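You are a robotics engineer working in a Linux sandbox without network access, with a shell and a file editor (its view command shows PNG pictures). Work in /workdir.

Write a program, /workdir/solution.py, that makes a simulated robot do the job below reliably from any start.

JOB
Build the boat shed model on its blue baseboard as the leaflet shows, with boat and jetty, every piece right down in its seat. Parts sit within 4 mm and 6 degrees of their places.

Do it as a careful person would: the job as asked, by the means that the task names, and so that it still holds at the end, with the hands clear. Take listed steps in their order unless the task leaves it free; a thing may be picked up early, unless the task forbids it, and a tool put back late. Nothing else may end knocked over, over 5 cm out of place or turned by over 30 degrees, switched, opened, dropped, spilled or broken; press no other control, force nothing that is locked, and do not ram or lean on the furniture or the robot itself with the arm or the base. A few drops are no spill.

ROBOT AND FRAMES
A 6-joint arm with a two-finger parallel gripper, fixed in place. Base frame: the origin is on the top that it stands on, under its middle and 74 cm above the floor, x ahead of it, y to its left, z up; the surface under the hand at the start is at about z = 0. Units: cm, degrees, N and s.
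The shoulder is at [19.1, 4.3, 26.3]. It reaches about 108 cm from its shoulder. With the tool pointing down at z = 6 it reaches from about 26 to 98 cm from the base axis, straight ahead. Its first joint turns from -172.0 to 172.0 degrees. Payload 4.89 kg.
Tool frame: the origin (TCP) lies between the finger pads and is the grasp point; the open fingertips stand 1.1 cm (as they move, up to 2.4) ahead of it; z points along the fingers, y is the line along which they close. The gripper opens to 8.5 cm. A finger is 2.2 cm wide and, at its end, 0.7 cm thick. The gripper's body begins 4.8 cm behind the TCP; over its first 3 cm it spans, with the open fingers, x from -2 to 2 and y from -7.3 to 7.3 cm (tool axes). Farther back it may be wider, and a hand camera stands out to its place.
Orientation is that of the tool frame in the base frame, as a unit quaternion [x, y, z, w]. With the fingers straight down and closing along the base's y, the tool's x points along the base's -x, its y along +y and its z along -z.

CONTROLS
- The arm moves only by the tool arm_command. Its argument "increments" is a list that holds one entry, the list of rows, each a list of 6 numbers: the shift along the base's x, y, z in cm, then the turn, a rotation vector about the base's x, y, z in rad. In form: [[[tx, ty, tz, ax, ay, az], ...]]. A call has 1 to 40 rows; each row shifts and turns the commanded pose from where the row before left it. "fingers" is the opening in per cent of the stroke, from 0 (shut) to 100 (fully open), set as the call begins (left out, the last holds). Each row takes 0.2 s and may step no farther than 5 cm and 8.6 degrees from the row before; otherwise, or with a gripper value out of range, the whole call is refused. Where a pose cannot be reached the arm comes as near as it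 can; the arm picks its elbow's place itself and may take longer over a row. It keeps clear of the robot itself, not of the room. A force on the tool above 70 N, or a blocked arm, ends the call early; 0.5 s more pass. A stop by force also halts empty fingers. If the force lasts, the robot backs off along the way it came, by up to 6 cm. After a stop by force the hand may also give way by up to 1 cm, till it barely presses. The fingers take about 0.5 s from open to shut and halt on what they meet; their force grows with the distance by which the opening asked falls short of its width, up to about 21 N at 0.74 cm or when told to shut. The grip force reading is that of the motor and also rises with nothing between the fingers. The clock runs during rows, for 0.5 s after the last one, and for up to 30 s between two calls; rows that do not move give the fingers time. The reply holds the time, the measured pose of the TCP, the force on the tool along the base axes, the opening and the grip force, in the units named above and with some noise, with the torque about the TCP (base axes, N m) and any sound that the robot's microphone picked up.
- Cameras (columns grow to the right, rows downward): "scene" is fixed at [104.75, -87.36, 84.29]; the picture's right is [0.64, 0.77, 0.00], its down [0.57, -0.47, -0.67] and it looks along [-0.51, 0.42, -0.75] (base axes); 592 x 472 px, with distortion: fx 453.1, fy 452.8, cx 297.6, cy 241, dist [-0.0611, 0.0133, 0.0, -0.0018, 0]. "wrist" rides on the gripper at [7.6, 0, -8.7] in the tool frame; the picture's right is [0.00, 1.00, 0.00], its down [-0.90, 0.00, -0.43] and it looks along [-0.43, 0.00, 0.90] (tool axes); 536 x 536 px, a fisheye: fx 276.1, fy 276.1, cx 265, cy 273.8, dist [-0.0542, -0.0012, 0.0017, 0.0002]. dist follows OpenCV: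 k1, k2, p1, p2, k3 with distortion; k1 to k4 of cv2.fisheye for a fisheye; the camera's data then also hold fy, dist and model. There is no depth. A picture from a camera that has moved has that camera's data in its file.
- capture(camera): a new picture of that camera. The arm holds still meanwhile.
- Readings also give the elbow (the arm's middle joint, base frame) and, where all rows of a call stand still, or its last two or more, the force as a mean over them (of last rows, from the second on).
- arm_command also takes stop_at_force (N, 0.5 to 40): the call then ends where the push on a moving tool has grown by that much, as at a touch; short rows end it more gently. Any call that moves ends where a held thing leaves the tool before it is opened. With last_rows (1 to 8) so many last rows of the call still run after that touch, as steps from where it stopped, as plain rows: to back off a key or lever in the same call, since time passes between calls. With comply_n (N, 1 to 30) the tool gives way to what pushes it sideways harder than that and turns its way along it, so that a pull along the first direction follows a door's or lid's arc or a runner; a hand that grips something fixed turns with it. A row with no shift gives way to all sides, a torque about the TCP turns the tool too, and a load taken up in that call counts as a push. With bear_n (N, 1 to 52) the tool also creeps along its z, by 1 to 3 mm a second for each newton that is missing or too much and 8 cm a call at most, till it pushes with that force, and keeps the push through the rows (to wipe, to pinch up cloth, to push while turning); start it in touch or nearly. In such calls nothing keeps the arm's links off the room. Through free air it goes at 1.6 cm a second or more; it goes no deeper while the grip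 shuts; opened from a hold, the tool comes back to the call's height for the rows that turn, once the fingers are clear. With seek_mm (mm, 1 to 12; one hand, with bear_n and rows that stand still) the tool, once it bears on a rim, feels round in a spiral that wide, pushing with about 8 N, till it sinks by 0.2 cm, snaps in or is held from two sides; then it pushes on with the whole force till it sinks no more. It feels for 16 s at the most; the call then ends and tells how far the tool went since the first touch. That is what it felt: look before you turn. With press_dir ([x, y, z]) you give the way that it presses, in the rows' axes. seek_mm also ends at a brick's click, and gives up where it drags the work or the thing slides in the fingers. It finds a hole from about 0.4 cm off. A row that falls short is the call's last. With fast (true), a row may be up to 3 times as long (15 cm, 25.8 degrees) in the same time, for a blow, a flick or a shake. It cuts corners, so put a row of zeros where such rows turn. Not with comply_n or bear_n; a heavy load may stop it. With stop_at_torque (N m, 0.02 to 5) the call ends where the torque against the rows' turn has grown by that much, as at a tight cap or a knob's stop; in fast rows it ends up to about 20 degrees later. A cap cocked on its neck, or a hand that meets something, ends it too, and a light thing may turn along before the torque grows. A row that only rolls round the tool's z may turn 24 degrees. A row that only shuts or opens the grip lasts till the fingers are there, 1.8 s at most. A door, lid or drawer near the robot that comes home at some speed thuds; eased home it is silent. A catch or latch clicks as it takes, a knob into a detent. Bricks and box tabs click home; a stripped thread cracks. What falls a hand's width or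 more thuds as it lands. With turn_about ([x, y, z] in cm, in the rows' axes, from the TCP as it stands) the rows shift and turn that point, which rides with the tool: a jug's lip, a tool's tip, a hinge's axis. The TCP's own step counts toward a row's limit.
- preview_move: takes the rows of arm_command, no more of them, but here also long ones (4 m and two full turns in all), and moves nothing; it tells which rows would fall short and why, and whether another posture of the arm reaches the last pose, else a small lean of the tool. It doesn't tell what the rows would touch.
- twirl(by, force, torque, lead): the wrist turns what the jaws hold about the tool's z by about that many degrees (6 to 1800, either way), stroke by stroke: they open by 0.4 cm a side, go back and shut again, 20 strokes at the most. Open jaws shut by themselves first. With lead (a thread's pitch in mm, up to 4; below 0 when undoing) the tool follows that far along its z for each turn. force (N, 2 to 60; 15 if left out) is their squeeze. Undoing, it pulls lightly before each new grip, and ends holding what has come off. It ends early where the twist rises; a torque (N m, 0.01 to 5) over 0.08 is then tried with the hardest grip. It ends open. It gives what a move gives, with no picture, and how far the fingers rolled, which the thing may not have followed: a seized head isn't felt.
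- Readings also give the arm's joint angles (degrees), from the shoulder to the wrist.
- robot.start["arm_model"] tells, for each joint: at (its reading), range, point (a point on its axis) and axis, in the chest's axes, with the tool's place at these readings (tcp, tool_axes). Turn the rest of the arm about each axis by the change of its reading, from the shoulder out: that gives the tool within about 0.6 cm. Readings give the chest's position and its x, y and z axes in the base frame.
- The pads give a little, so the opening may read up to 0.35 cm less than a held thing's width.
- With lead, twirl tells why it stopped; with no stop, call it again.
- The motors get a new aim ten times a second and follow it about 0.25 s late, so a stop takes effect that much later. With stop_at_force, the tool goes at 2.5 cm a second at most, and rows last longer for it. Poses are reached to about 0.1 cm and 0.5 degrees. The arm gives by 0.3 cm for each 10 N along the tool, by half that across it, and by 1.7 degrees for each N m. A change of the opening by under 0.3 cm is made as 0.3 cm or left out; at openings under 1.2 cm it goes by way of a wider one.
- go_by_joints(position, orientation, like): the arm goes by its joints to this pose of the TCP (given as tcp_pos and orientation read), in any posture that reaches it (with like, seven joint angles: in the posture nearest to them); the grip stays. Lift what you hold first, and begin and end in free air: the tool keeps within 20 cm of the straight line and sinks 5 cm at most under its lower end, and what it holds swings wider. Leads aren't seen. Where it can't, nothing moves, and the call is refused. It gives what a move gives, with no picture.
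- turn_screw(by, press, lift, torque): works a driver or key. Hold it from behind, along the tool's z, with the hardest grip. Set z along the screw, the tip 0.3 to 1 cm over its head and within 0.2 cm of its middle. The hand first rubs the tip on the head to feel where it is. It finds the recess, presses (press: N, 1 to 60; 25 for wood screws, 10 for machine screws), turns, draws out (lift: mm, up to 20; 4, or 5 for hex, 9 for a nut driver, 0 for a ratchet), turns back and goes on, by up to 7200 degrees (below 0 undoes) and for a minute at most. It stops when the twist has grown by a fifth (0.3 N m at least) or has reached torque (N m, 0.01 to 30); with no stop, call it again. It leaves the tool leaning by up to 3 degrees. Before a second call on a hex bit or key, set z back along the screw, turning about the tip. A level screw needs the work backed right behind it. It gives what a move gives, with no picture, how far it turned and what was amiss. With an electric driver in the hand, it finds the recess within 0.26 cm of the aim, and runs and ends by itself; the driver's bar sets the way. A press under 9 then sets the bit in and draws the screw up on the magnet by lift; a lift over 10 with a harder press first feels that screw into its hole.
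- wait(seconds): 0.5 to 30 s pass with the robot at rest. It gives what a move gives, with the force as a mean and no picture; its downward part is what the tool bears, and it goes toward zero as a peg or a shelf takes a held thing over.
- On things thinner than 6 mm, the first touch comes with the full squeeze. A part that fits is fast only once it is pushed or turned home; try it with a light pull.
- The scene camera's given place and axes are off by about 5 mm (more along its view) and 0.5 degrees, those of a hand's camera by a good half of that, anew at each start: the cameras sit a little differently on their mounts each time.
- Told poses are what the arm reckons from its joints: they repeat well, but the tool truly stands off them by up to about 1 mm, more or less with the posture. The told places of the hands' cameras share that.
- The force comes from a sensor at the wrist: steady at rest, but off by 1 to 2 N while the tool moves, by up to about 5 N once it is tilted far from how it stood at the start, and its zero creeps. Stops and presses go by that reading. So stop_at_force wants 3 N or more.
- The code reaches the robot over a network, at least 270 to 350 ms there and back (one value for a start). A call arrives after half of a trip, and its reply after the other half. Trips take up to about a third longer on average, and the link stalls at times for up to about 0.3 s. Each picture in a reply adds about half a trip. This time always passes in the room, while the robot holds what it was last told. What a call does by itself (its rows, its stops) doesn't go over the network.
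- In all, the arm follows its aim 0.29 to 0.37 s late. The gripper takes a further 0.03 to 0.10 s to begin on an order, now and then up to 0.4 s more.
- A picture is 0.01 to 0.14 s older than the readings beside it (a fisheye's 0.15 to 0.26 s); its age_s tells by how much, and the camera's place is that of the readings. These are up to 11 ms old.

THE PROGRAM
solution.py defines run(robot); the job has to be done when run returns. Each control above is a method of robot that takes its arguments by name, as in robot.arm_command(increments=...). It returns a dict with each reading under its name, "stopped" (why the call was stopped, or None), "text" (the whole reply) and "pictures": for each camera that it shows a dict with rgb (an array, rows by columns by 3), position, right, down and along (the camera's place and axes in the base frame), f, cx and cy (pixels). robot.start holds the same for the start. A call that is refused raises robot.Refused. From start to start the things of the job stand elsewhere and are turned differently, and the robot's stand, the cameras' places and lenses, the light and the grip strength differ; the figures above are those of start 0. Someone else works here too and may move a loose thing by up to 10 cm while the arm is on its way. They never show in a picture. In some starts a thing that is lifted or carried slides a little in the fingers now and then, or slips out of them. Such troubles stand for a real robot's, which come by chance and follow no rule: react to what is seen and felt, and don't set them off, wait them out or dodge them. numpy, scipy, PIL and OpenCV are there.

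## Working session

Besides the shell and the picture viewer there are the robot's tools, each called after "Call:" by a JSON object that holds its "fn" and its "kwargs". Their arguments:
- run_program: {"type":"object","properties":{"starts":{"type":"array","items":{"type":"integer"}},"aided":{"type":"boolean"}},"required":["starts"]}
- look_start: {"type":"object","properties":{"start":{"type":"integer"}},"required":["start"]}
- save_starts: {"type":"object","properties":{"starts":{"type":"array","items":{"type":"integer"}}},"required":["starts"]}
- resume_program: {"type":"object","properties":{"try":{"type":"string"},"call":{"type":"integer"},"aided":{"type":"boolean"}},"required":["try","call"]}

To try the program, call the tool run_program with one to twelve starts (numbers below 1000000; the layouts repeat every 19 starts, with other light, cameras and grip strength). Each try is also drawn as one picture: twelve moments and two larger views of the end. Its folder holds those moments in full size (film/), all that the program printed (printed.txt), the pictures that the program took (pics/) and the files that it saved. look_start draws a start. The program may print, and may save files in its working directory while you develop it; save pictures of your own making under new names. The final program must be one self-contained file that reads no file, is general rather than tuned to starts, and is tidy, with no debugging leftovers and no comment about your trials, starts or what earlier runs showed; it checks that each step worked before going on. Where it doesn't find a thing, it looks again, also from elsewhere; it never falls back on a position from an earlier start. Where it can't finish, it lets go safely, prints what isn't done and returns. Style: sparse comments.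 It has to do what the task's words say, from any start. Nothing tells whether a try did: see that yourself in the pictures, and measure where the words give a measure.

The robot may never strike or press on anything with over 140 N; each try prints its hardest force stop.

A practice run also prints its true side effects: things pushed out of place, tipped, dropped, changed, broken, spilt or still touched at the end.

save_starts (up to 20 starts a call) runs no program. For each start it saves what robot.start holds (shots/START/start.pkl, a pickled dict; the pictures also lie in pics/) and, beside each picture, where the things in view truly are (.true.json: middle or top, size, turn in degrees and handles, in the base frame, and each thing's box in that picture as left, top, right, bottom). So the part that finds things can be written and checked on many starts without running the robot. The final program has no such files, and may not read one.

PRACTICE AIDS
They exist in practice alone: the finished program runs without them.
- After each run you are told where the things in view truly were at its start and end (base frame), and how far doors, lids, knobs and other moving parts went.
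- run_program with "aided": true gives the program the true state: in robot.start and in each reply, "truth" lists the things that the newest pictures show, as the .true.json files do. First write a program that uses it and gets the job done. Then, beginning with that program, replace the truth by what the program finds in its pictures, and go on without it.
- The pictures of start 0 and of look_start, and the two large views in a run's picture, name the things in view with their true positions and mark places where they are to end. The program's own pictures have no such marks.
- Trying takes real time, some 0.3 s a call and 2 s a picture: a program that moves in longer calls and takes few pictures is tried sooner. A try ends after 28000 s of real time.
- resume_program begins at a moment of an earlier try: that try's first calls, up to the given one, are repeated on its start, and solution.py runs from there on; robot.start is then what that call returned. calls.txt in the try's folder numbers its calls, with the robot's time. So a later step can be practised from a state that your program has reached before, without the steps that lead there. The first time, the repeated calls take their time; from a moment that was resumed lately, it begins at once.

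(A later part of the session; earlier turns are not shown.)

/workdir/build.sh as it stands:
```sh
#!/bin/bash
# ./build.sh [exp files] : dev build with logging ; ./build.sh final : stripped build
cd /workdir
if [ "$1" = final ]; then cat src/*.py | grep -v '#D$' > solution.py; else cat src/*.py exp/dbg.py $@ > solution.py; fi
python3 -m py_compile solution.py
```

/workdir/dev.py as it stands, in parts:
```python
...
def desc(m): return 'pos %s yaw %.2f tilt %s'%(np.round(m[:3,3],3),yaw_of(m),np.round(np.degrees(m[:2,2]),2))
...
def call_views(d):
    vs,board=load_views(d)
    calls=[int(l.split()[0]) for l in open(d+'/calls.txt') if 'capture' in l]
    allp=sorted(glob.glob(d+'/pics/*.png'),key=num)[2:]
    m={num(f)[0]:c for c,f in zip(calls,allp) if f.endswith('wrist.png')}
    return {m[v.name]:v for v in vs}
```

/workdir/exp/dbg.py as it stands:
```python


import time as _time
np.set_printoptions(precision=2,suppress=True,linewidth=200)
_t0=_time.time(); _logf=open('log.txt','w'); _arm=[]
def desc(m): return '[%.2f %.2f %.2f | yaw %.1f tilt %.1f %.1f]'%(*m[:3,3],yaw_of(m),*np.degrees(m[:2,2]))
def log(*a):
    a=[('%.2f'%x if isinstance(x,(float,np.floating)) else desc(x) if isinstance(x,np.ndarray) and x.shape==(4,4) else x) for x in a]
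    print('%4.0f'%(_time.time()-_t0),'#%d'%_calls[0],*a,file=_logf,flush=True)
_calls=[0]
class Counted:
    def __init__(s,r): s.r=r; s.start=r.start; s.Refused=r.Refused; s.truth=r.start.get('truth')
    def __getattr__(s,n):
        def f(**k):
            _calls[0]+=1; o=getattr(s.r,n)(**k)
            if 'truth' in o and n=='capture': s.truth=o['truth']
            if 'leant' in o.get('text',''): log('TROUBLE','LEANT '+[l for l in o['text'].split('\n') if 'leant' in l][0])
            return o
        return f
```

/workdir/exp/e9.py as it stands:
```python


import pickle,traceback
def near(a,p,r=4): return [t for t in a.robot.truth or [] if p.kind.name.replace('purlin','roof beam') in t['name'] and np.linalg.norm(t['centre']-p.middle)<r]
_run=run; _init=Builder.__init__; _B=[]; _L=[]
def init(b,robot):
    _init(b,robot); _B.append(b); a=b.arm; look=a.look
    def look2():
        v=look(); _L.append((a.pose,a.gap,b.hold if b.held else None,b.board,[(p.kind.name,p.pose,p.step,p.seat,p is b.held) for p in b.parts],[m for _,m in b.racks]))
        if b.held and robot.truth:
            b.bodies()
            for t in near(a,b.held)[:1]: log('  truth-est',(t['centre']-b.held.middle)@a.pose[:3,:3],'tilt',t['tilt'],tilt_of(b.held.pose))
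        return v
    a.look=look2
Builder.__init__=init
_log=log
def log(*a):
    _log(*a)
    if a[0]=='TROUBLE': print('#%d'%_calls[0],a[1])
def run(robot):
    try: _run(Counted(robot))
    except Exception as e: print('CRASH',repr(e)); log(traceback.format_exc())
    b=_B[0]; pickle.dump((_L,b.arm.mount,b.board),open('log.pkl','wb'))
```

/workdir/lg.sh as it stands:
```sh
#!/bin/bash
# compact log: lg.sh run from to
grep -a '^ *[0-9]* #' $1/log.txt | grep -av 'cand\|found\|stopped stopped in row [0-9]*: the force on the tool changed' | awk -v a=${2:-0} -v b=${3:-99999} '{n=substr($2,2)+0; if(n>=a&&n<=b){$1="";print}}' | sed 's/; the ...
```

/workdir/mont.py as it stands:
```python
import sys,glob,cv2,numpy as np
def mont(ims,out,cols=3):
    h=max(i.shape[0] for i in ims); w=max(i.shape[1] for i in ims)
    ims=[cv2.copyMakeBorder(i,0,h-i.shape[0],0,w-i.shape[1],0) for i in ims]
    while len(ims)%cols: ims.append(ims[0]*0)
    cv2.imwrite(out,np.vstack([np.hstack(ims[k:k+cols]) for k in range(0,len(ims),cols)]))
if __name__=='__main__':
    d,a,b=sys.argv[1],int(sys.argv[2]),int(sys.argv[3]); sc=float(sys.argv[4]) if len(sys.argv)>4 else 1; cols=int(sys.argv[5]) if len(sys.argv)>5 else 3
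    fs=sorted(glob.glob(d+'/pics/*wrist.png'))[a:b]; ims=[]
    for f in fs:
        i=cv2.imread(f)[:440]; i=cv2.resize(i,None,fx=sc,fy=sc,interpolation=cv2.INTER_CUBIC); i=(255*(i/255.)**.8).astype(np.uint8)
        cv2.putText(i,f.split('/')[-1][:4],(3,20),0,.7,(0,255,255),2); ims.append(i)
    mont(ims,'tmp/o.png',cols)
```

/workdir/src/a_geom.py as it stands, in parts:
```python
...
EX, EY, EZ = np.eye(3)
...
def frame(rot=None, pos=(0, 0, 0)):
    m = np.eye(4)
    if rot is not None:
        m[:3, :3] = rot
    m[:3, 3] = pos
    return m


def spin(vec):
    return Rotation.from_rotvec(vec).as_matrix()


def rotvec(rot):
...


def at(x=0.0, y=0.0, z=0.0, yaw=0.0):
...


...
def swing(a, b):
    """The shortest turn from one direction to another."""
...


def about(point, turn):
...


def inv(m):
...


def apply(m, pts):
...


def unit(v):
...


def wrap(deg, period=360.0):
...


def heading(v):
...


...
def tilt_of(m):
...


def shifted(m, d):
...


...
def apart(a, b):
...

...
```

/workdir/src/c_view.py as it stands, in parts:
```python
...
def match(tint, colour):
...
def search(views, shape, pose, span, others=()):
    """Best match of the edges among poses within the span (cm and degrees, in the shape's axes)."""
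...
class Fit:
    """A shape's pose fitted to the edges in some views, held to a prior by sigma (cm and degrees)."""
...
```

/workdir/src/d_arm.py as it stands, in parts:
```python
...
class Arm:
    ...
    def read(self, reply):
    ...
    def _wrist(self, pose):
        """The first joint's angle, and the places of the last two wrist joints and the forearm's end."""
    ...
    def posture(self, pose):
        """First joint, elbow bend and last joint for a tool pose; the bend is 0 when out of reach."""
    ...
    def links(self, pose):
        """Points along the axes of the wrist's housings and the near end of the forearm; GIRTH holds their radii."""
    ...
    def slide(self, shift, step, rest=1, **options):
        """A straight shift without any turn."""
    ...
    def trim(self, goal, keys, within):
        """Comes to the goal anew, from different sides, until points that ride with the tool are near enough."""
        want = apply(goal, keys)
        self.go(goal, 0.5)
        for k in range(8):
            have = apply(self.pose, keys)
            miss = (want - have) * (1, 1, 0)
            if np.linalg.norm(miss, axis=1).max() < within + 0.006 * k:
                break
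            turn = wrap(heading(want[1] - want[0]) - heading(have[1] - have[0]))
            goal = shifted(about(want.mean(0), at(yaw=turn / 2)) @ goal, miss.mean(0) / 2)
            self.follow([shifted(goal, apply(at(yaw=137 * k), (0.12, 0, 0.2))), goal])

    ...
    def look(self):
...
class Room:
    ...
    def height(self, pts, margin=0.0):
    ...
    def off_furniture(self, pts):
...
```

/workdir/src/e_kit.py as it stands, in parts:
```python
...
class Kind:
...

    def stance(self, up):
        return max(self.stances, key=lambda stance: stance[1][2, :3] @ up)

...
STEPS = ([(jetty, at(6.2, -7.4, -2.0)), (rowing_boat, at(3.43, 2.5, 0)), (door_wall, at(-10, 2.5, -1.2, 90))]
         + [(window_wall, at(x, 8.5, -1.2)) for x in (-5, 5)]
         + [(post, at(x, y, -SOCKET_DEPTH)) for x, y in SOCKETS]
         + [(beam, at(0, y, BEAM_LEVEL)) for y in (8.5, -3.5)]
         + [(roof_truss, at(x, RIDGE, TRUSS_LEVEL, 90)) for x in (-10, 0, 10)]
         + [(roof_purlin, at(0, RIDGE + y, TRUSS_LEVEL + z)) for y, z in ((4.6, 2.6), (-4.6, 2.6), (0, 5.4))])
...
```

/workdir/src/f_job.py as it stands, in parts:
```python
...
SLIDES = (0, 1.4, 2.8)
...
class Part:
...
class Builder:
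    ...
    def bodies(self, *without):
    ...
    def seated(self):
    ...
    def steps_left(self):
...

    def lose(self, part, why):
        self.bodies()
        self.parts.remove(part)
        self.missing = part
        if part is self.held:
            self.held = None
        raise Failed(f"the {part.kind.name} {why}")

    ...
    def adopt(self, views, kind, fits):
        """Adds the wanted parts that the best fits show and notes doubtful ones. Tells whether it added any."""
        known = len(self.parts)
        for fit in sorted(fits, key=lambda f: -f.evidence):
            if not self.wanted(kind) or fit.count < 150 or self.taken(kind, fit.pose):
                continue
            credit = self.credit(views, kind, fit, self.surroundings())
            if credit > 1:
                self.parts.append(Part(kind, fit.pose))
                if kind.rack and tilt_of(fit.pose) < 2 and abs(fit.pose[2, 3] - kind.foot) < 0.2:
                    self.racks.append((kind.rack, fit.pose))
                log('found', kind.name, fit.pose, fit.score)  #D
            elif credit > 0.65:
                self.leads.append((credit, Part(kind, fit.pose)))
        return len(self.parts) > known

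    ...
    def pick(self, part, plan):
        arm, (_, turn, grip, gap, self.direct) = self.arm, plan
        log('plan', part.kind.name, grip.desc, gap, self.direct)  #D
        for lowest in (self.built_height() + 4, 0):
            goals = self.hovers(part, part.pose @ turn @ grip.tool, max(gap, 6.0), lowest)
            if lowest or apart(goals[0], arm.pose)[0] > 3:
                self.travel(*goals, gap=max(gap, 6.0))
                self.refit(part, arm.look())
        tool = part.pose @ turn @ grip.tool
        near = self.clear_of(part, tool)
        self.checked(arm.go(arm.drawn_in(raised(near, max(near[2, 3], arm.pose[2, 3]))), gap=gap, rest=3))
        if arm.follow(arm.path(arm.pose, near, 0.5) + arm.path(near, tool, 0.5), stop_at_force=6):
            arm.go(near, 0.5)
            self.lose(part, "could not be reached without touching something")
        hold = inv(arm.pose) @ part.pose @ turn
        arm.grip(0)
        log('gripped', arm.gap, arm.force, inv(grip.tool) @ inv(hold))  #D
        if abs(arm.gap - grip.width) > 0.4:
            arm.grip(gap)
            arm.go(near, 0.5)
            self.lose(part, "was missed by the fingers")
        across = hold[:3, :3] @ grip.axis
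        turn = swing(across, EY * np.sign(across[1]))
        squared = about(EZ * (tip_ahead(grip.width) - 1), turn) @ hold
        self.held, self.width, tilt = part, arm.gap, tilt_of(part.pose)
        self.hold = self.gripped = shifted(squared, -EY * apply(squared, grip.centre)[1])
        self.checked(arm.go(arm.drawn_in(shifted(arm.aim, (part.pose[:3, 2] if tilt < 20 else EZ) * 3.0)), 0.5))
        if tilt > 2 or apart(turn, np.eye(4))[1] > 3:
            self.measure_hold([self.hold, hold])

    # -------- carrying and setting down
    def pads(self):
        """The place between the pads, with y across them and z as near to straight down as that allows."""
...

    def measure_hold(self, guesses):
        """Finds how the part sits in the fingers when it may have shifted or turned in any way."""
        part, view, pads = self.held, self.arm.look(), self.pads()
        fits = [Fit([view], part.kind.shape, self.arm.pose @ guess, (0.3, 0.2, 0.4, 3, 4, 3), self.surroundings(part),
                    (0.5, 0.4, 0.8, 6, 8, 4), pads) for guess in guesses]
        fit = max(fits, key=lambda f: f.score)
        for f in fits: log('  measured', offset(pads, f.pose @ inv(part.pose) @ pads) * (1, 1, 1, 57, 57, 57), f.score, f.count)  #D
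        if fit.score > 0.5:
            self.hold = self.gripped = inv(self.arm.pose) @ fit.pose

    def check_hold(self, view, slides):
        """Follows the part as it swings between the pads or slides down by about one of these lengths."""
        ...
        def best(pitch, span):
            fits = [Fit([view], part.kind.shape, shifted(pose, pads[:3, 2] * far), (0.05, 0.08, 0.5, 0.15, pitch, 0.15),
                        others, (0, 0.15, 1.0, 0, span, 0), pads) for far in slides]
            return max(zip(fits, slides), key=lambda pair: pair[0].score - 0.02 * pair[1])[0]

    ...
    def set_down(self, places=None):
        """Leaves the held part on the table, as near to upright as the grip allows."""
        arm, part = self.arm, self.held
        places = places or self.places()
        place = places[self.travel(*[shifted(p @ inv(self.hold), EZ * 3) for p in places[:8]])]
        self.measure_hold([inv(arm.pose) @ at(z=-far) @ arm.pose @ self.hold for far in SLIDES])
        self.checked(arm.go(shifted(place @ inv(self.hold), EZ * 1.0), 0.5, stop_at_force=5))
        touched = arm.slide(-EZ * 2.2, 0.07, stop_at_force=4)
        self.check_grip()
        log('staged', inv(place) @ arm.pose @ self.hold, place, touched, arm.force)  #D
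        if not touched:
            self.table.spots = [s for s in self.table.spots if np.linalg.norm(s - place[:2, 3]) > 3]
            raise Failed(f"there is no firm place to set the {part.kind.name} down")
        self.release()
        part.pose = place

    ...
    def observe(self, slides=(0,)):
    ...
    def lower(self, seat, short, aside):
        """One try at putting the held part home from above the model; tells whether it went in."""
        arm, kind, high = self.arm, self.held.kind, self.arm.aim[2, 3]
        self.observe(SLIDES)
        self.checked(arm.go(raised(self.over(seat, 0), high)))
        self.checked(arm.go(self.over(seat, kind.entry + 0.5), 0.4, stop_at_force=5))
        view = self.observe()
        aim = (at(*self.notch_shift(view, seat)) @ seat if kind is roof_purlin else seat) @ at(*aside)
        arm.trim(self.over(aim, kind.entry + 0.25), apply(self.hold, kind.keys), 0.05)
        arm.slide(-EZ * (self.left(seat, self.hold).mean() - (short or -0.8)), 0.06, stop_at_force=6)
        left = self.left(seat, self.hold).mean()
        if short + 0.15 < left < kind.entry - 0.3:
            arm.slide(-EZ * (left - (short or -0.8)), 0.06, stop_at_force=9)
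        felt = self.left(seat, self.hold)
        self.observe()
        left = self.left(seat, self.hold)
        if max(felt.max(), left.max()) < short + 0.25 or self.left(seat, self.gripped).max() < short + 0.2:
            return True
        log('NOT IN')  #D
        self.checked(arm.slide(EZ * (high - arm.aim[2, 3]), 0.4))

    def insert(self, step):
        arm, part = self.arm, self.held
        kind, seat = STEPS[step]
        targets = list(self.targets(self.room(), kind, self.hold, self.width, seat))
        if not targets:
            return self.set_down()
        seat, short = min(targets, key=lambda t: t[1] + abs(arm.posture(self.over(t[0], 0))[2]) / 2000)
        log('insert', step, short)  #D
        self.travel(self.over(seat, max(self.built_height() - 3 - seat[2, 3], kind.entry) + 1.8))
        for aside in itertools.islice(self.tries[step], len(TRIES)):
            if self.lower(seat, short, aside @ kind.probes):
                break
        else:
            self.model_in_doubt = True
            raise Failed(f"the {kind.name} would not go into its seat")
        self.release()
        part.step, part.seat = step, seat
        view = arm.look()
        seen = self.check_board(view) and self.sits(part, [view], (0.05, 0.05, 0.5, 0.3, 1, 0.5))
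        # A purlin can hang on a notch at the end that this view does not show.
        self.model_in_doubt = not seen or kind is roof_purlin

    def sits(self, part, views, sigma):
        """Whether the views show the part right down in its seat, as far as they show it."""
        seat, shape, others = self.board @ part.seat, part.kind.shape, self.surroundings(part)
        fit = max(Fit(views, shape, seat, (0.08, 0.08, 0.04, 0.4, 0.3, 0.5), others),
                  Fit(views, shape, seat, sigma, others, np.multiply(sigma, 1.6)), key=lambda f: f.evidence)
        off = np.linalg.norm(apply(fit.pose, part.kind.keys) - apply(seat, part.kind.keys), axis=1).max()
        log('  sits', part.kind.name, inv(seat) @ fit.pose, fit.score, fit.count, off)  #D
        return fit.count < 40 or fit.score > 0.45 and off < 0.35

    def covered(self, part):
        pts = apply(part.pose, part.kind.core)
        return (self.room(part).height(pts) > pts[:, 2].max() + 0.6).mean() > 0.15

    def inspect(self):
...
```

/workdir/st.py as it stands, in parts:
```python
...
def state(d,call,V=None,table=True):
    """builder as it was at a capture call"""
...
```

```bash
cd /workdir && ./lg.sh runs/034_start127 520 650 130 | grep -B2 "NOT IN" | grep left | awk 'NR%2==1' | cut -c1-80 | head -12; cat > t81.py <<'EOF'
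from st import *
import dev
dev.log=lambda *a:None
b,V=state('runs/034_start120',122); a=b.arm
print([desc(m) for _,m in b.furniture])
room=b.room()
for dz in (0,-4.2,-6):
    pose=shifted(a.pose,EZ*dz)
    _,top,knee,end=a._wrist(pose)
    d=np.linalg.norm(end); x=(a.upper**2-a.fore**2+d*d)/(2*d); h=np.sqrt(max(0,a.upper**2-x*x))
    elbow=unit(end)*x+unit(EZ-unit(end)*unit(end)[2])*h
    P=a.shoulder+np.linspace(end,elbow,12)
    print(dz,desc(pose),a.posture(pose),'\n',room.off_furniture(P).round(1),P[[0,-1]].round(1).tolist(),'\n',room.off_furniture(a.links(pose)).round(1))
print(a.upper,a.fore,a.sideways,a.wrist,a.length,a.shoulder)
EOF
python3 t81.py
```

```text
 #525 left [ 0.11 -0.2 0.52 0.11 -0.1 0.51] [-0.9 -1.9 0.4]
 #539 left [ 0.02 -0.21 0.58 0.02 -0.16 0.58] [-0.8 -2.6 -0.1]
 #553 left [ 0.07 -0.06 0.62 0.07 0. 0.61] [-0.4 -1.7 0.9]
 #564 left [-0.12 -0.04 0.58 -0.12 -0.15 0.64] [-0.1 -2. -0.3]
 #577 left [ 0.14 -0.11 0.55 0.14 -0.04 0.58] [-0.2 -2. 0. ]
 #587 left [-0.03 -0.23 0.53 -0.03 -0.08 0.54] [-1.4 -1.8 0. ]
 #598 left [ 0.03 0.01 0.6 0.03 -0.1 0.66] [ 0.1 -2.1 -0.3]
 #608 left [-0.11 -0.18 0.59 -0.11 -0.11 0.62] [-1.1 -1.6 -0.1]
 #621 left [ 0.14 -0.07 0.54 0.14 -0.04 0.58] [-0.6 -1.8 0. ]
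 #630 left [ 0.16 -0.24 0.57 0.16 -0.21 0.59] [-0.5 -2.5 -0.6]
 #642 left [-0.18 -0.08 0.53 -0.18 -0.03 0.57] [-0.1 -2.2 0.2]
['pos [0. 0. 0.] yaw 0.00 tilt [0. 0.]', 'pos [  0.483 -88.279   0.   ] yaw -135.00 tilt [0. 0.]', 'pos [ -1.054 -43.653   0.026] yaw -133.87 tilt [0.   0.01]']
0 pos [ 25.9  -85.13  23.12] yaw 29.72 tilt [ 7.73 -7.41] [-87.743  46.049  63.324] 
 [10.4 12.8 15.2 17.6 20.  22.4 24.8 27.2 29.6 32.  34.4 36.8] [[8.9, -72.6, 45.5], [7.3, -34.0, 51.8]] 
 [20.1 20.1 20.1 20.1 20.1 20.1 20.1 20.1 20.1 21.3 20.2 19.  17.8 18.1 19.  19.9 18.8 17.4 16.1 14.7 13.3 11.9 10.6  9.2 10.4 11.7 12.9 14.1 15.3 16.5 17.7
 18.9]
-4.2 pos [ 25.9  -85.13  18.92] yaw 29.72 tilt [ 7.73 -7.41] [-87.743  49.4    63.324] 
 [ 8.3 10.8 13.4 15.9 18.4 20.9 23.4 25.9 28.4 30.9 33.4 35.9] [[8.9, -72.6, 41.3], [7.4, -34.6, 50.9]] 
 [20.1 20.1 20.1 20.1 20.1 20.1 20.1 20.1 20.1 21.3 20.2 19.  17.8 16.5 16.9 17.8 16.7 15.3 14.  12.6 11.2  9.8  8.5  7.1  8.3  9.6 10.9 12.2 13.5 14.8 16.1
 17.4]
-6 pos [ 25.9  -85.13  17.12] yaw 29.72 tilt [ 7.73 -7.41] [-87.743  50.545  63.324] 
 [ 7.4 10.  12.5 15.1 17.6 20.2 22.7 25.3 27.8 30.4 32.9 35.5] [[8.9, -72.6, 39.5], [7.4, -35.0, 50.4]] 
 [20.1 20.1 20.1 20.1 20.1 20.1 20.1 20.1 20.1 21.3 20.2 19.  17.8 16.5 16.  16.9 15.8 14.4 13.1 11.7 10.3  8.9  7.6  6.2  7.4  8.8 10.1 11.4 12.7 14.1 15.4
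 16.7]
42.50282067942389 39.19223129580446 13.405031999999999 9.996219999999994 24.202461999999997 [ 5.99  0.   26.28]
```

```bash
cd /workdir && grep -a "found\|plan\|refit\|notches up\|gripped\|measured\|staged\|TROUBLE\|insert\|truth-est" runs/034_start127/log.txt | awk '{n=substr($2,2)+0; if((n>=455&&n<=522)||(n>=643&&n<=725)){$1="";print}}' | cut -c1-140
```

```text
 #456 refit purlin [-0.02 -0.02 0.01 | yaw 0.0 tilt -0.0 -0.0] 0.89 212 [1. 0.87 1. 0.91 1. 0.69]
 #456 notches up 0.83
 #459 refit purlin [0.01 0.09 -0.01 | yaw -0.0 tilt -0.0 -0.0] 0.99 191 [1. 0.98 1. 0.98 0.99 0.96]
 #459 notches up 0.71
 #462 gripped 1.19 [ 0.4 -0.8 0.7] [-0.01 -0.02 0.01 | yaw 0.1 tilt 0.0 -0.1]
 #463 stopped stopped in row 8: the held thing left the tool; the commanded pose is now the measured one [ 0.3 -1.3 -0.6]
 #463 TROUBLE the purlin slipped out of the fingers
 #477 found purlin [28.37 -18.47 0.11 | yaw 134.9 tilt 0.0 0.0] 0.86
 #491 plan purlin ((-2.6, 0, 0.35), 180, 0, 0.0, 0.0) 3.40 True
 #494 refit purlin [-0.04 -0.06 0.02 | yaw -0.0 tilt -0.0 -0.0] 0.95 211 [0.97 0.94 1. 0.94 1. 0.86]
 #494 notches up 0.78
 #497 refit purlin [0.24 0.14 -0.01 | yaw -0.2 tilt -0.0 0.0] 0.67 191 [0.39 0.86 0.48 0.85 0.48 0.83]
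 #497 notches up 1.10
 #500 gripped 1.19 [-0.2 -1.2 -0.4] [-0.04 -0.04 -0.02 | yaw -0.0 tilt -0.1 0.1]
 #501 insert 16 0.00
 #643 TROUBLE the purlin would not go into its seat
 #646 measured [-0.04 -0.02 0.06 0.15 -0.98 0.08] 0.86 111
 #646 measured [-0.03 -0.03 0.21 0.42 -0.2 0.1 ] 0.84 114
 #646 measured [ 0.36 0.09 2.63 -0.53 2.51 -0.07] 0.49 130
 #648 staged [0.04 -0.04 0.11 | yaw 0.0 tilt -0.2 -0.0] [20.81 -69.63 0.00 | yaw -90.0 tilt 0.0 0.0] stopped in row 17: the force on the too
 #663 plan purlin ((-2.6, 0, 0.35), 180, 0, 0.0, 0.0) 3.40 True
 #666 refit purlin [0.93 -0.03 -0.00 | yaw 0.1 tilt -0.0 -0.0] 0.59 211 [0.62 0.72 0.01 0.72 0.01 0.57]
 #666 notches up 0.59
 #669 refit purlin [-0.06 0.02 -0.00 | yaw -0.0 tilt -0.0 -0.0] 0.62 191 [0.34 0.81 0.43 0.81 0.43 0.79]
 #669 TROUBLE the purlin is not where it was
 #682 found purlin [20.79 -62.15 0.12 | yaw -89.8 tilt 0.5 0.1] 0.83
 #696 plan purlin ((-2.6, 0, 0.35), 180, 0, 0.0, 0.0) 3.40 True
 #699 refit purlin [0.01 -0.02 -0.01 | yaw -0.1 tilt 0.0 -0.0] 0.92 212 [0.98 0.91 1. 0.92 1. 0.83]
 #699 notches up 1.48
 #702 refit purlin [0.09 0.01 -0.01 | yaw -0.0 tilt -0.0 -0.0] 0.92 189 [0.8 0.94 0.84 0.94 0.83 0.87]
 #702 notches up 1.11
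 #705 gripped 1.19 [-0.1 -1.5 -1.2] [0.01 -0.01 0.00 | yaw -0.1 tilt -0.1 -0.2]
 #706 insert 16 0.00
```

```bash
cd /workdir && python3 t75.py 032 034 2>&1 | grep "refit\|board" | cut -c1-170; python3 - <<'EOF'
import glob,re,collections,numpy as np
num=lambda s:[float(x) for x in re.findall(r'-?\d+\.?\d*',s)]
R=collections.defaultdict(list)
for d in sorted(glob.glob('/workdir/runs/029_*')+glob.glob('/workdir/runs/03[1-4]_*')):
    L=[l.split(None,2)[2] for l in open(d+'/log.txt',errors='ignore') if re.match(r' *\d+ #',l)]
    last=[];step=None
    for s in L:
        if s.startswith('insert'): step=int(s.split()[1]); short=float(s.split()[2]); last=[]
        elif s.startswith('left'): v=num(s); last.append((v[2]-short,v[5]-short))
        elif s.startswith('NOT IN') or (s.startswith('sits') and last):
            k='jetty boat wall wall wall post post post post post post beam beam truss truss truss purlin purlin purlin'.split()[step]
            if s.startswith('NOT IN'): R[k,'not'].append((round(np.mean(last[-2]),2),round(max(max(last[-2]),max(last[-3])),2),d[-12:].replace('_start','/')))
            else: R[k,'in'].append(max(last[-1]))
            last=[]
for k in sorted(R):
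    if k[1]=='in': print(k,len(R[k]),np.percentile(R[k],[5,50,95,100]).round(2))
    else: print(k,len(R[k]),[x for x in sorted(R[k]) if x[0]<.7 and '/126' not in x[2] and '/127' not in x[2]][:14])
EOF
```

```text
board score 1525 0.59(032/105#575) 0.60(032/99#520) 0.60(034/127#490) 0.61(034/122#487)
board supp 1525 0.43(032/105#357) 0.44(032/105#575) 0.47(034/127#695) 0.48(034/127#490)
refit beam  92 0.00(034/123#304) 1.52(032/94#428) 1.52(032/97#354) 1.57(032/103#338)
refit boat  33 1.17(032/105#100) 1.53(034/121#120) 1.55(034/124#88) 1.57(032/94#109)
refit door wall  17 1.37(034/123#116) 1.45(032/99#127) 1.50(032/103#116) 1.52(034/121#159)
refit jetty  29 1.02(034/123#42) 1.28(032/105#77) 1.37(032/99#55) 1.38(034/124#64)
refit post  108 1.24(032/94#382) 1.26(034/125#508) 1.33(032/97#206) 1.35(032/103#262)
refit purlin  106 0.00(034/118#479) 0.81(034/127#669) 0.93(034/127#497) 0.98(034/127#666)
refit truss  90 1.57(032/94#560) 1.60(032/94#563) 1.60(034/127#412) 1.62(032/105#440)
refit window wall  32 1.25(032/99#167) 1.28(034/122#125) 1.32(034/127#161) 1.33(034/118#135)
('beam', 'in') 75 [-0.03  0.    0.05  0.13]
('boat', 'in') 38 [0.05 0.06 0.08 0.1 ]
('jetty', 'in') 39 [-0.03  0.    0.05  0.05]
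('post', 'in') 228 [-0.03  0.08  0.18  0.24]
('post', 'not') 10 []
('purlin', 'in') 108 [-0.18  0.04  0.19  0.2 ]
('purlin', 'not') 55 [(np.float64(-0.03), 0.26, '/029/98'), (np.float64(0.03), 0.32, '/032/99'), (np.float64(0.05), 0.42, '031/111'), (np.float64(0.06), 0.46, '029/100'), (np.float64(0.12), 0.33, '/029/94'), (np.float64(0.12), 0.64, '/029/94'), (np.float64(0.15), 0.28, '/029/94'), (np.float64(0.16), 0.26, '/029/94'), (np.float64(0.19), 0.29, '031/108'), (np.float64(0.2), 0.38, '/029/95'), (np.float64(0.22), 0.34, '031/108'), (np.float64(0.26), 0.33, '/029/94'), (np.float64(0.26), 0.35, '031/108'), (np.float64(0.3), 0.58, '031/108')]
('truss', 'in') 111 [0.04 0.06 0.1  0.12]
('wall', 'in') 115 [0.   0.03 0.07 0.47]
('wall', 'not') 3 []
```

```bash
cd /workdir && python3 - <<'EOF'
def sub(f,a,b):
    s=open(f).read(); assert s.count(a)==1,(f,a,s.count(a)); open(f,'w').write(s.replace(a,b))
f='src/f_job.py'
sub(f,'''        self.measure_hold([inv(arm.pose) @ at(z=-far) @ arm.pose @ self.hold for far in SLIDES])
''','''        view = arm.look()
        self.check_hold(view, SLIDES)
        self.measure_hold(view, [self.hold])
''')
sub(f,'''            self.measure_hold([self.hold, hold])
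''','''            self.measure_hold(arm.look(), [self.hold, hold])
''')
sub(f,'''    def measure_hold(self, guesses):
''','''    def measure_hold(self, view, guesses):
''')
sub(f,'''        part, view, pads = self.held, self.arm.look(), self.pads()
''','''        part, pads = self.held, self.pads()
''')
sub(f,'''pair[0].score - 0.02 * pair[1]''','''pair[0].score - 0.04 * pair[1]''')
sub(f,'''        touched = arm.slide(-EZ * 2.2, 0.07, stop_at_force=4)
''','''        touched = arm.slide(-EZ * 4.5, 0.07, stop_at_force=4)
''')
sub(f,'''        fit = max(Fit(views, shape, seat, (0.08, 0.08, 0.04, 0.4, 0.3, 0.5), others),
                  Fit(views, shape, seat, sigma, others, np.multiply(sigma, 1.6)), key=lambda f: f.evidence)
        off = np.linalg.norm(apply(fit.pose, part.kind.keys) - apply(seat, part.kind.keys), axis=1).max()
''','''        fit = Fit(views, shape, seat, (0.08, 0.08, 0.04, 0.4, 0.3, 0.5), others)
        free = Fit(views, shape, seat, sigma, others, np.multiply(sigma, 1.6))
        if free.evidence > fit.evidence and free.pose[2, 3] > seat[2, 3] - 0.15:
            fit = free
        off = part.kind.distance(fit.pose, seat)
''')
sub(f,'''        return (self.room(part).height(pts) > pts[:, 2].max() + 0.6).mean() > 0.15
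''','''        return (self.room(part).height(pts) > np.percentile(pts[:, 2], 80) + 0.6).mean() > 0.15
''')
sub(f,'''                self.parts.append(Part(kind, fit.pose))
                if kind.rack and tilt_of(fit.pose) < 2 and abs(fit.pose[2, 3] - kind.foot) < 0.2:
                    self.racks.append((kind.rack, fit.pose))
                log('found', kind.name, fit.pose, fit.score)  #D
''','''                self.add(Part(kind, fit.pose))
                log('found', kind.name, fit.pose, fit.score, self.parts[-1].step)  #D
''')
sub(f,'''    def lose(self, part, why):
''','''    def add(self, part):
        """Notes a part that was found, and the rack or the seat in which it stands."""
        kind, pose = part.kind, part.pose
        if kind.rack and tilt_of(pose) < 2 and abs(pose[2, 3] - kind.foot) < 0.2:
            self.racks.append((kind.rack, pose))
        for step, turn in itertools.product(self.steps_left(), kind.turns):
            if STEPS[step][0] is kind and kind.distance(pose, self.board @ STEPS[step][1] @ turn) < 0.2:
                part.step, part.seat = step, STEPS[step][1] @ turn
        self.parts.append(part)

    def lose(self, part, why):
''')
sub(f,'''        felt = self.left(seat, self.hold)
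        self.observe()
        left = self.left(seat, self.hold)
        if max(felt.max(), left.max()) < short + 0.25 or self.left(seat, self.gripped).max() < short + 0.2:
''','''        felt = self.left(seat, self.hold)
        self.observe()
        left = np.maximum(felt, self.left(seat, self.hold)) - short
        if left.mean() < 0.25 and left.max() < 0.33 or self.left(seat, self.gripped).max() < short + 0.2:
''')
sub('src/e_kit.py','''    def stance(self, up):
''','''    def distance(self, a, b):
        return np.linalg.norm(apply(a, self.keys) - apply(b, self.keys), axis=1).max()

    def stance(self, up):
''')
sub('src/d_arm.py','''            miss = (want - have) * (1, 1, 0)
''','''            miss = want - have - EZ * (want - have)[:, 2].mean()
''')
sub('src/d_arm.py','''            turn = wrap(heading(want[1] - want[0]) - heading(have[1] - have[0]))
            goal = shifted(about(want.mean(0), at(yaw=turn / 2)) @ goal, miss.mean(0) / 2)
''','''            turn = rotvec(swing(unit(have[1] - have[0]), unit(want[1] - want[0])))
            goal = shifted(about(want.mean(0), frame(spin(turn / 2))) @ goal, miss.mean(0) / 2)
''')
s=open('t75.py').read()
EOF
cat > t82.py <<'EOF'
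from st import *
import dev
dev.log=lambda *a:None
V=call_views('runs/034_start117'); c=max(V); b,_=state('runs/034_start117',c,V,False)
allp=sorted(b.seated(),key=lambda p:p.step)
for n in (2,5,11,12,13,14,16,17,18,19):
    b.parts=allp[:n]; b.bodies(); print(n,[p.step for p in b.parts if b.covered(p)])
# set-down views: constrained slide search on odd holds
import re
for d in sorted(glob.glob('runs/034_*')+glob.glob('runs/031_*')):
    L=open(d+'/log.txt').read().split('\n'); V=None
    cs=sorted({int(re.search(r'#(\d+)',l)[1]) for l in L if ' measured ' in l})
    if d[-3:] in('116','120'): cs=cs[:2]
    for c in cs:
        if not any(('#%d staged'%(c+k)) in l for l in L for k in (1,2,3)): continue
        V=V or call_views(d); b,_=state(d,c,V,False); b.width=float([l for l in L if ' gripped ' in l and int(re.search(r'#(\d+)',l)[1])<c][-1].split()[3])
        h=b.hold; b.check_hold(V[c],SLIDES); print(d[-7:],c,b.held.kind.name,'%.2f %.1f'%apart(h,b.hold),end=' | ')
EOF
OMP_NUM_THREADS=1 python3 t82.py
```

```text
2 []
5 []
11 []
12 [3, 4, 5, 6, 7]
13 [3, 4, 5, 6, 7, 8, 9, 10]
14 [2, 3, 4, 5, 6, 7, 8, 9, 10]
16 [1, 2, 3, 4, 5, 6, 7, 8, 9, 10, 11, 12]
17 [1, 2, 3, 4, 5, 6, 7, 8, 9, 10, 11, 12]
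18 [1, 2, 3, 4, 5, 6, 7, 8, 9, 10, 11, 12]
19 [1, 2, 3, 4, 5, 6, 7, 8, 9, 10, 11, 12]
tart104 50 jetty 0.08 0.4 | tart104 87 boat 0.13 0.5 | tart106 50 jetty 0.02 0.0 | tart106 88 boat 0.06 0.1 | tart107 50 jetty 0.04 0.2 | tart107 88 boat 0.02 0.1 | tart107 317 beam 0.03 0.3 | tart107 335 beam 0.06 0.2 | tart108 83 beam 1.09 5.4 | tart108 111 boat 0.10 0.4 | tart109 49 jetty 0.09 0.1 | tart109 89 boat 0.08 0.3 | tart109 543 purlin 0.06 0.2 | tart109 559 purlin 0.08 0.1 | tart110 71 jetty 0.08 0.6 | tart110 109 boat 0.04 0.1 | tart111 50 jetty 0.10 0.2 | tart111 97 beam 0.46 2.7 | tart111 125 boat 0.06 0.2 | tart112 50 jetty 0.06 0.0 | tart112 121 boat 0.14 0.8 | tart113 49 jetty 0.04 0.1 | tart113 88 boat 0.08 0.1 | tart114 72 boat 0.09 0.1 | tart115 49 jetty 0.03 0.2 | tart116 50 jetty 0.06 0.1 | tart117 49 jetty 0.06 0.3 | tart117 86 boat 0.03 0.2 | tart118 49 jetty 0.09 0.2 | tart118 87 boat 0.06 0.2 | tart119 50 jetty 0.03 0.1 | tart119 97 beam 0.04 0.2 | tart119 126 boat 0.02 0.1 | tart120 50 jetty 0.05 0.0 | tart121 49 jetty 0.05 0.2 | tart121 98 beam 0.62 3.6 | tart121 128 boat 0.00 0.0 | tart121 384 beam 0.07 0.0 | tart122 444 purlin 0.04 0.2 | tart123 50 jetty 0.04 0.3 | tart123 88 boat 0.11 0.5 | tart123 331 beam 0.07 0.3 | tart123 415 beam 0.06 0.1 | tart124 96 boat 0.04 0.3 | tart125 50 jetty 0.03 0.1 | tart125 90 boat 0.03 0.1 | tart126 50 jetty 0.57 4.4 | tart126 87 boat 0.04 0.1 | tart126 374 beam 0.08 0.3 | tart126 418 beam 0.07 0.3 | tart126 475 beam 0.04 0.1 | tart126 721 purlin 0.07 0.0 | tart127 83 beam 0.04 0.1 | tart127 111 boat 0.10 0.3 | tart127 646 purlin 0.15 0.1 | 
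```

```bash
cd /workdir && ./build.sh final && python3 chk.py; ./build.sh exp/e9.py; cp -r src src_bak8
```

```text
unused def run
1897 lines
[]
```

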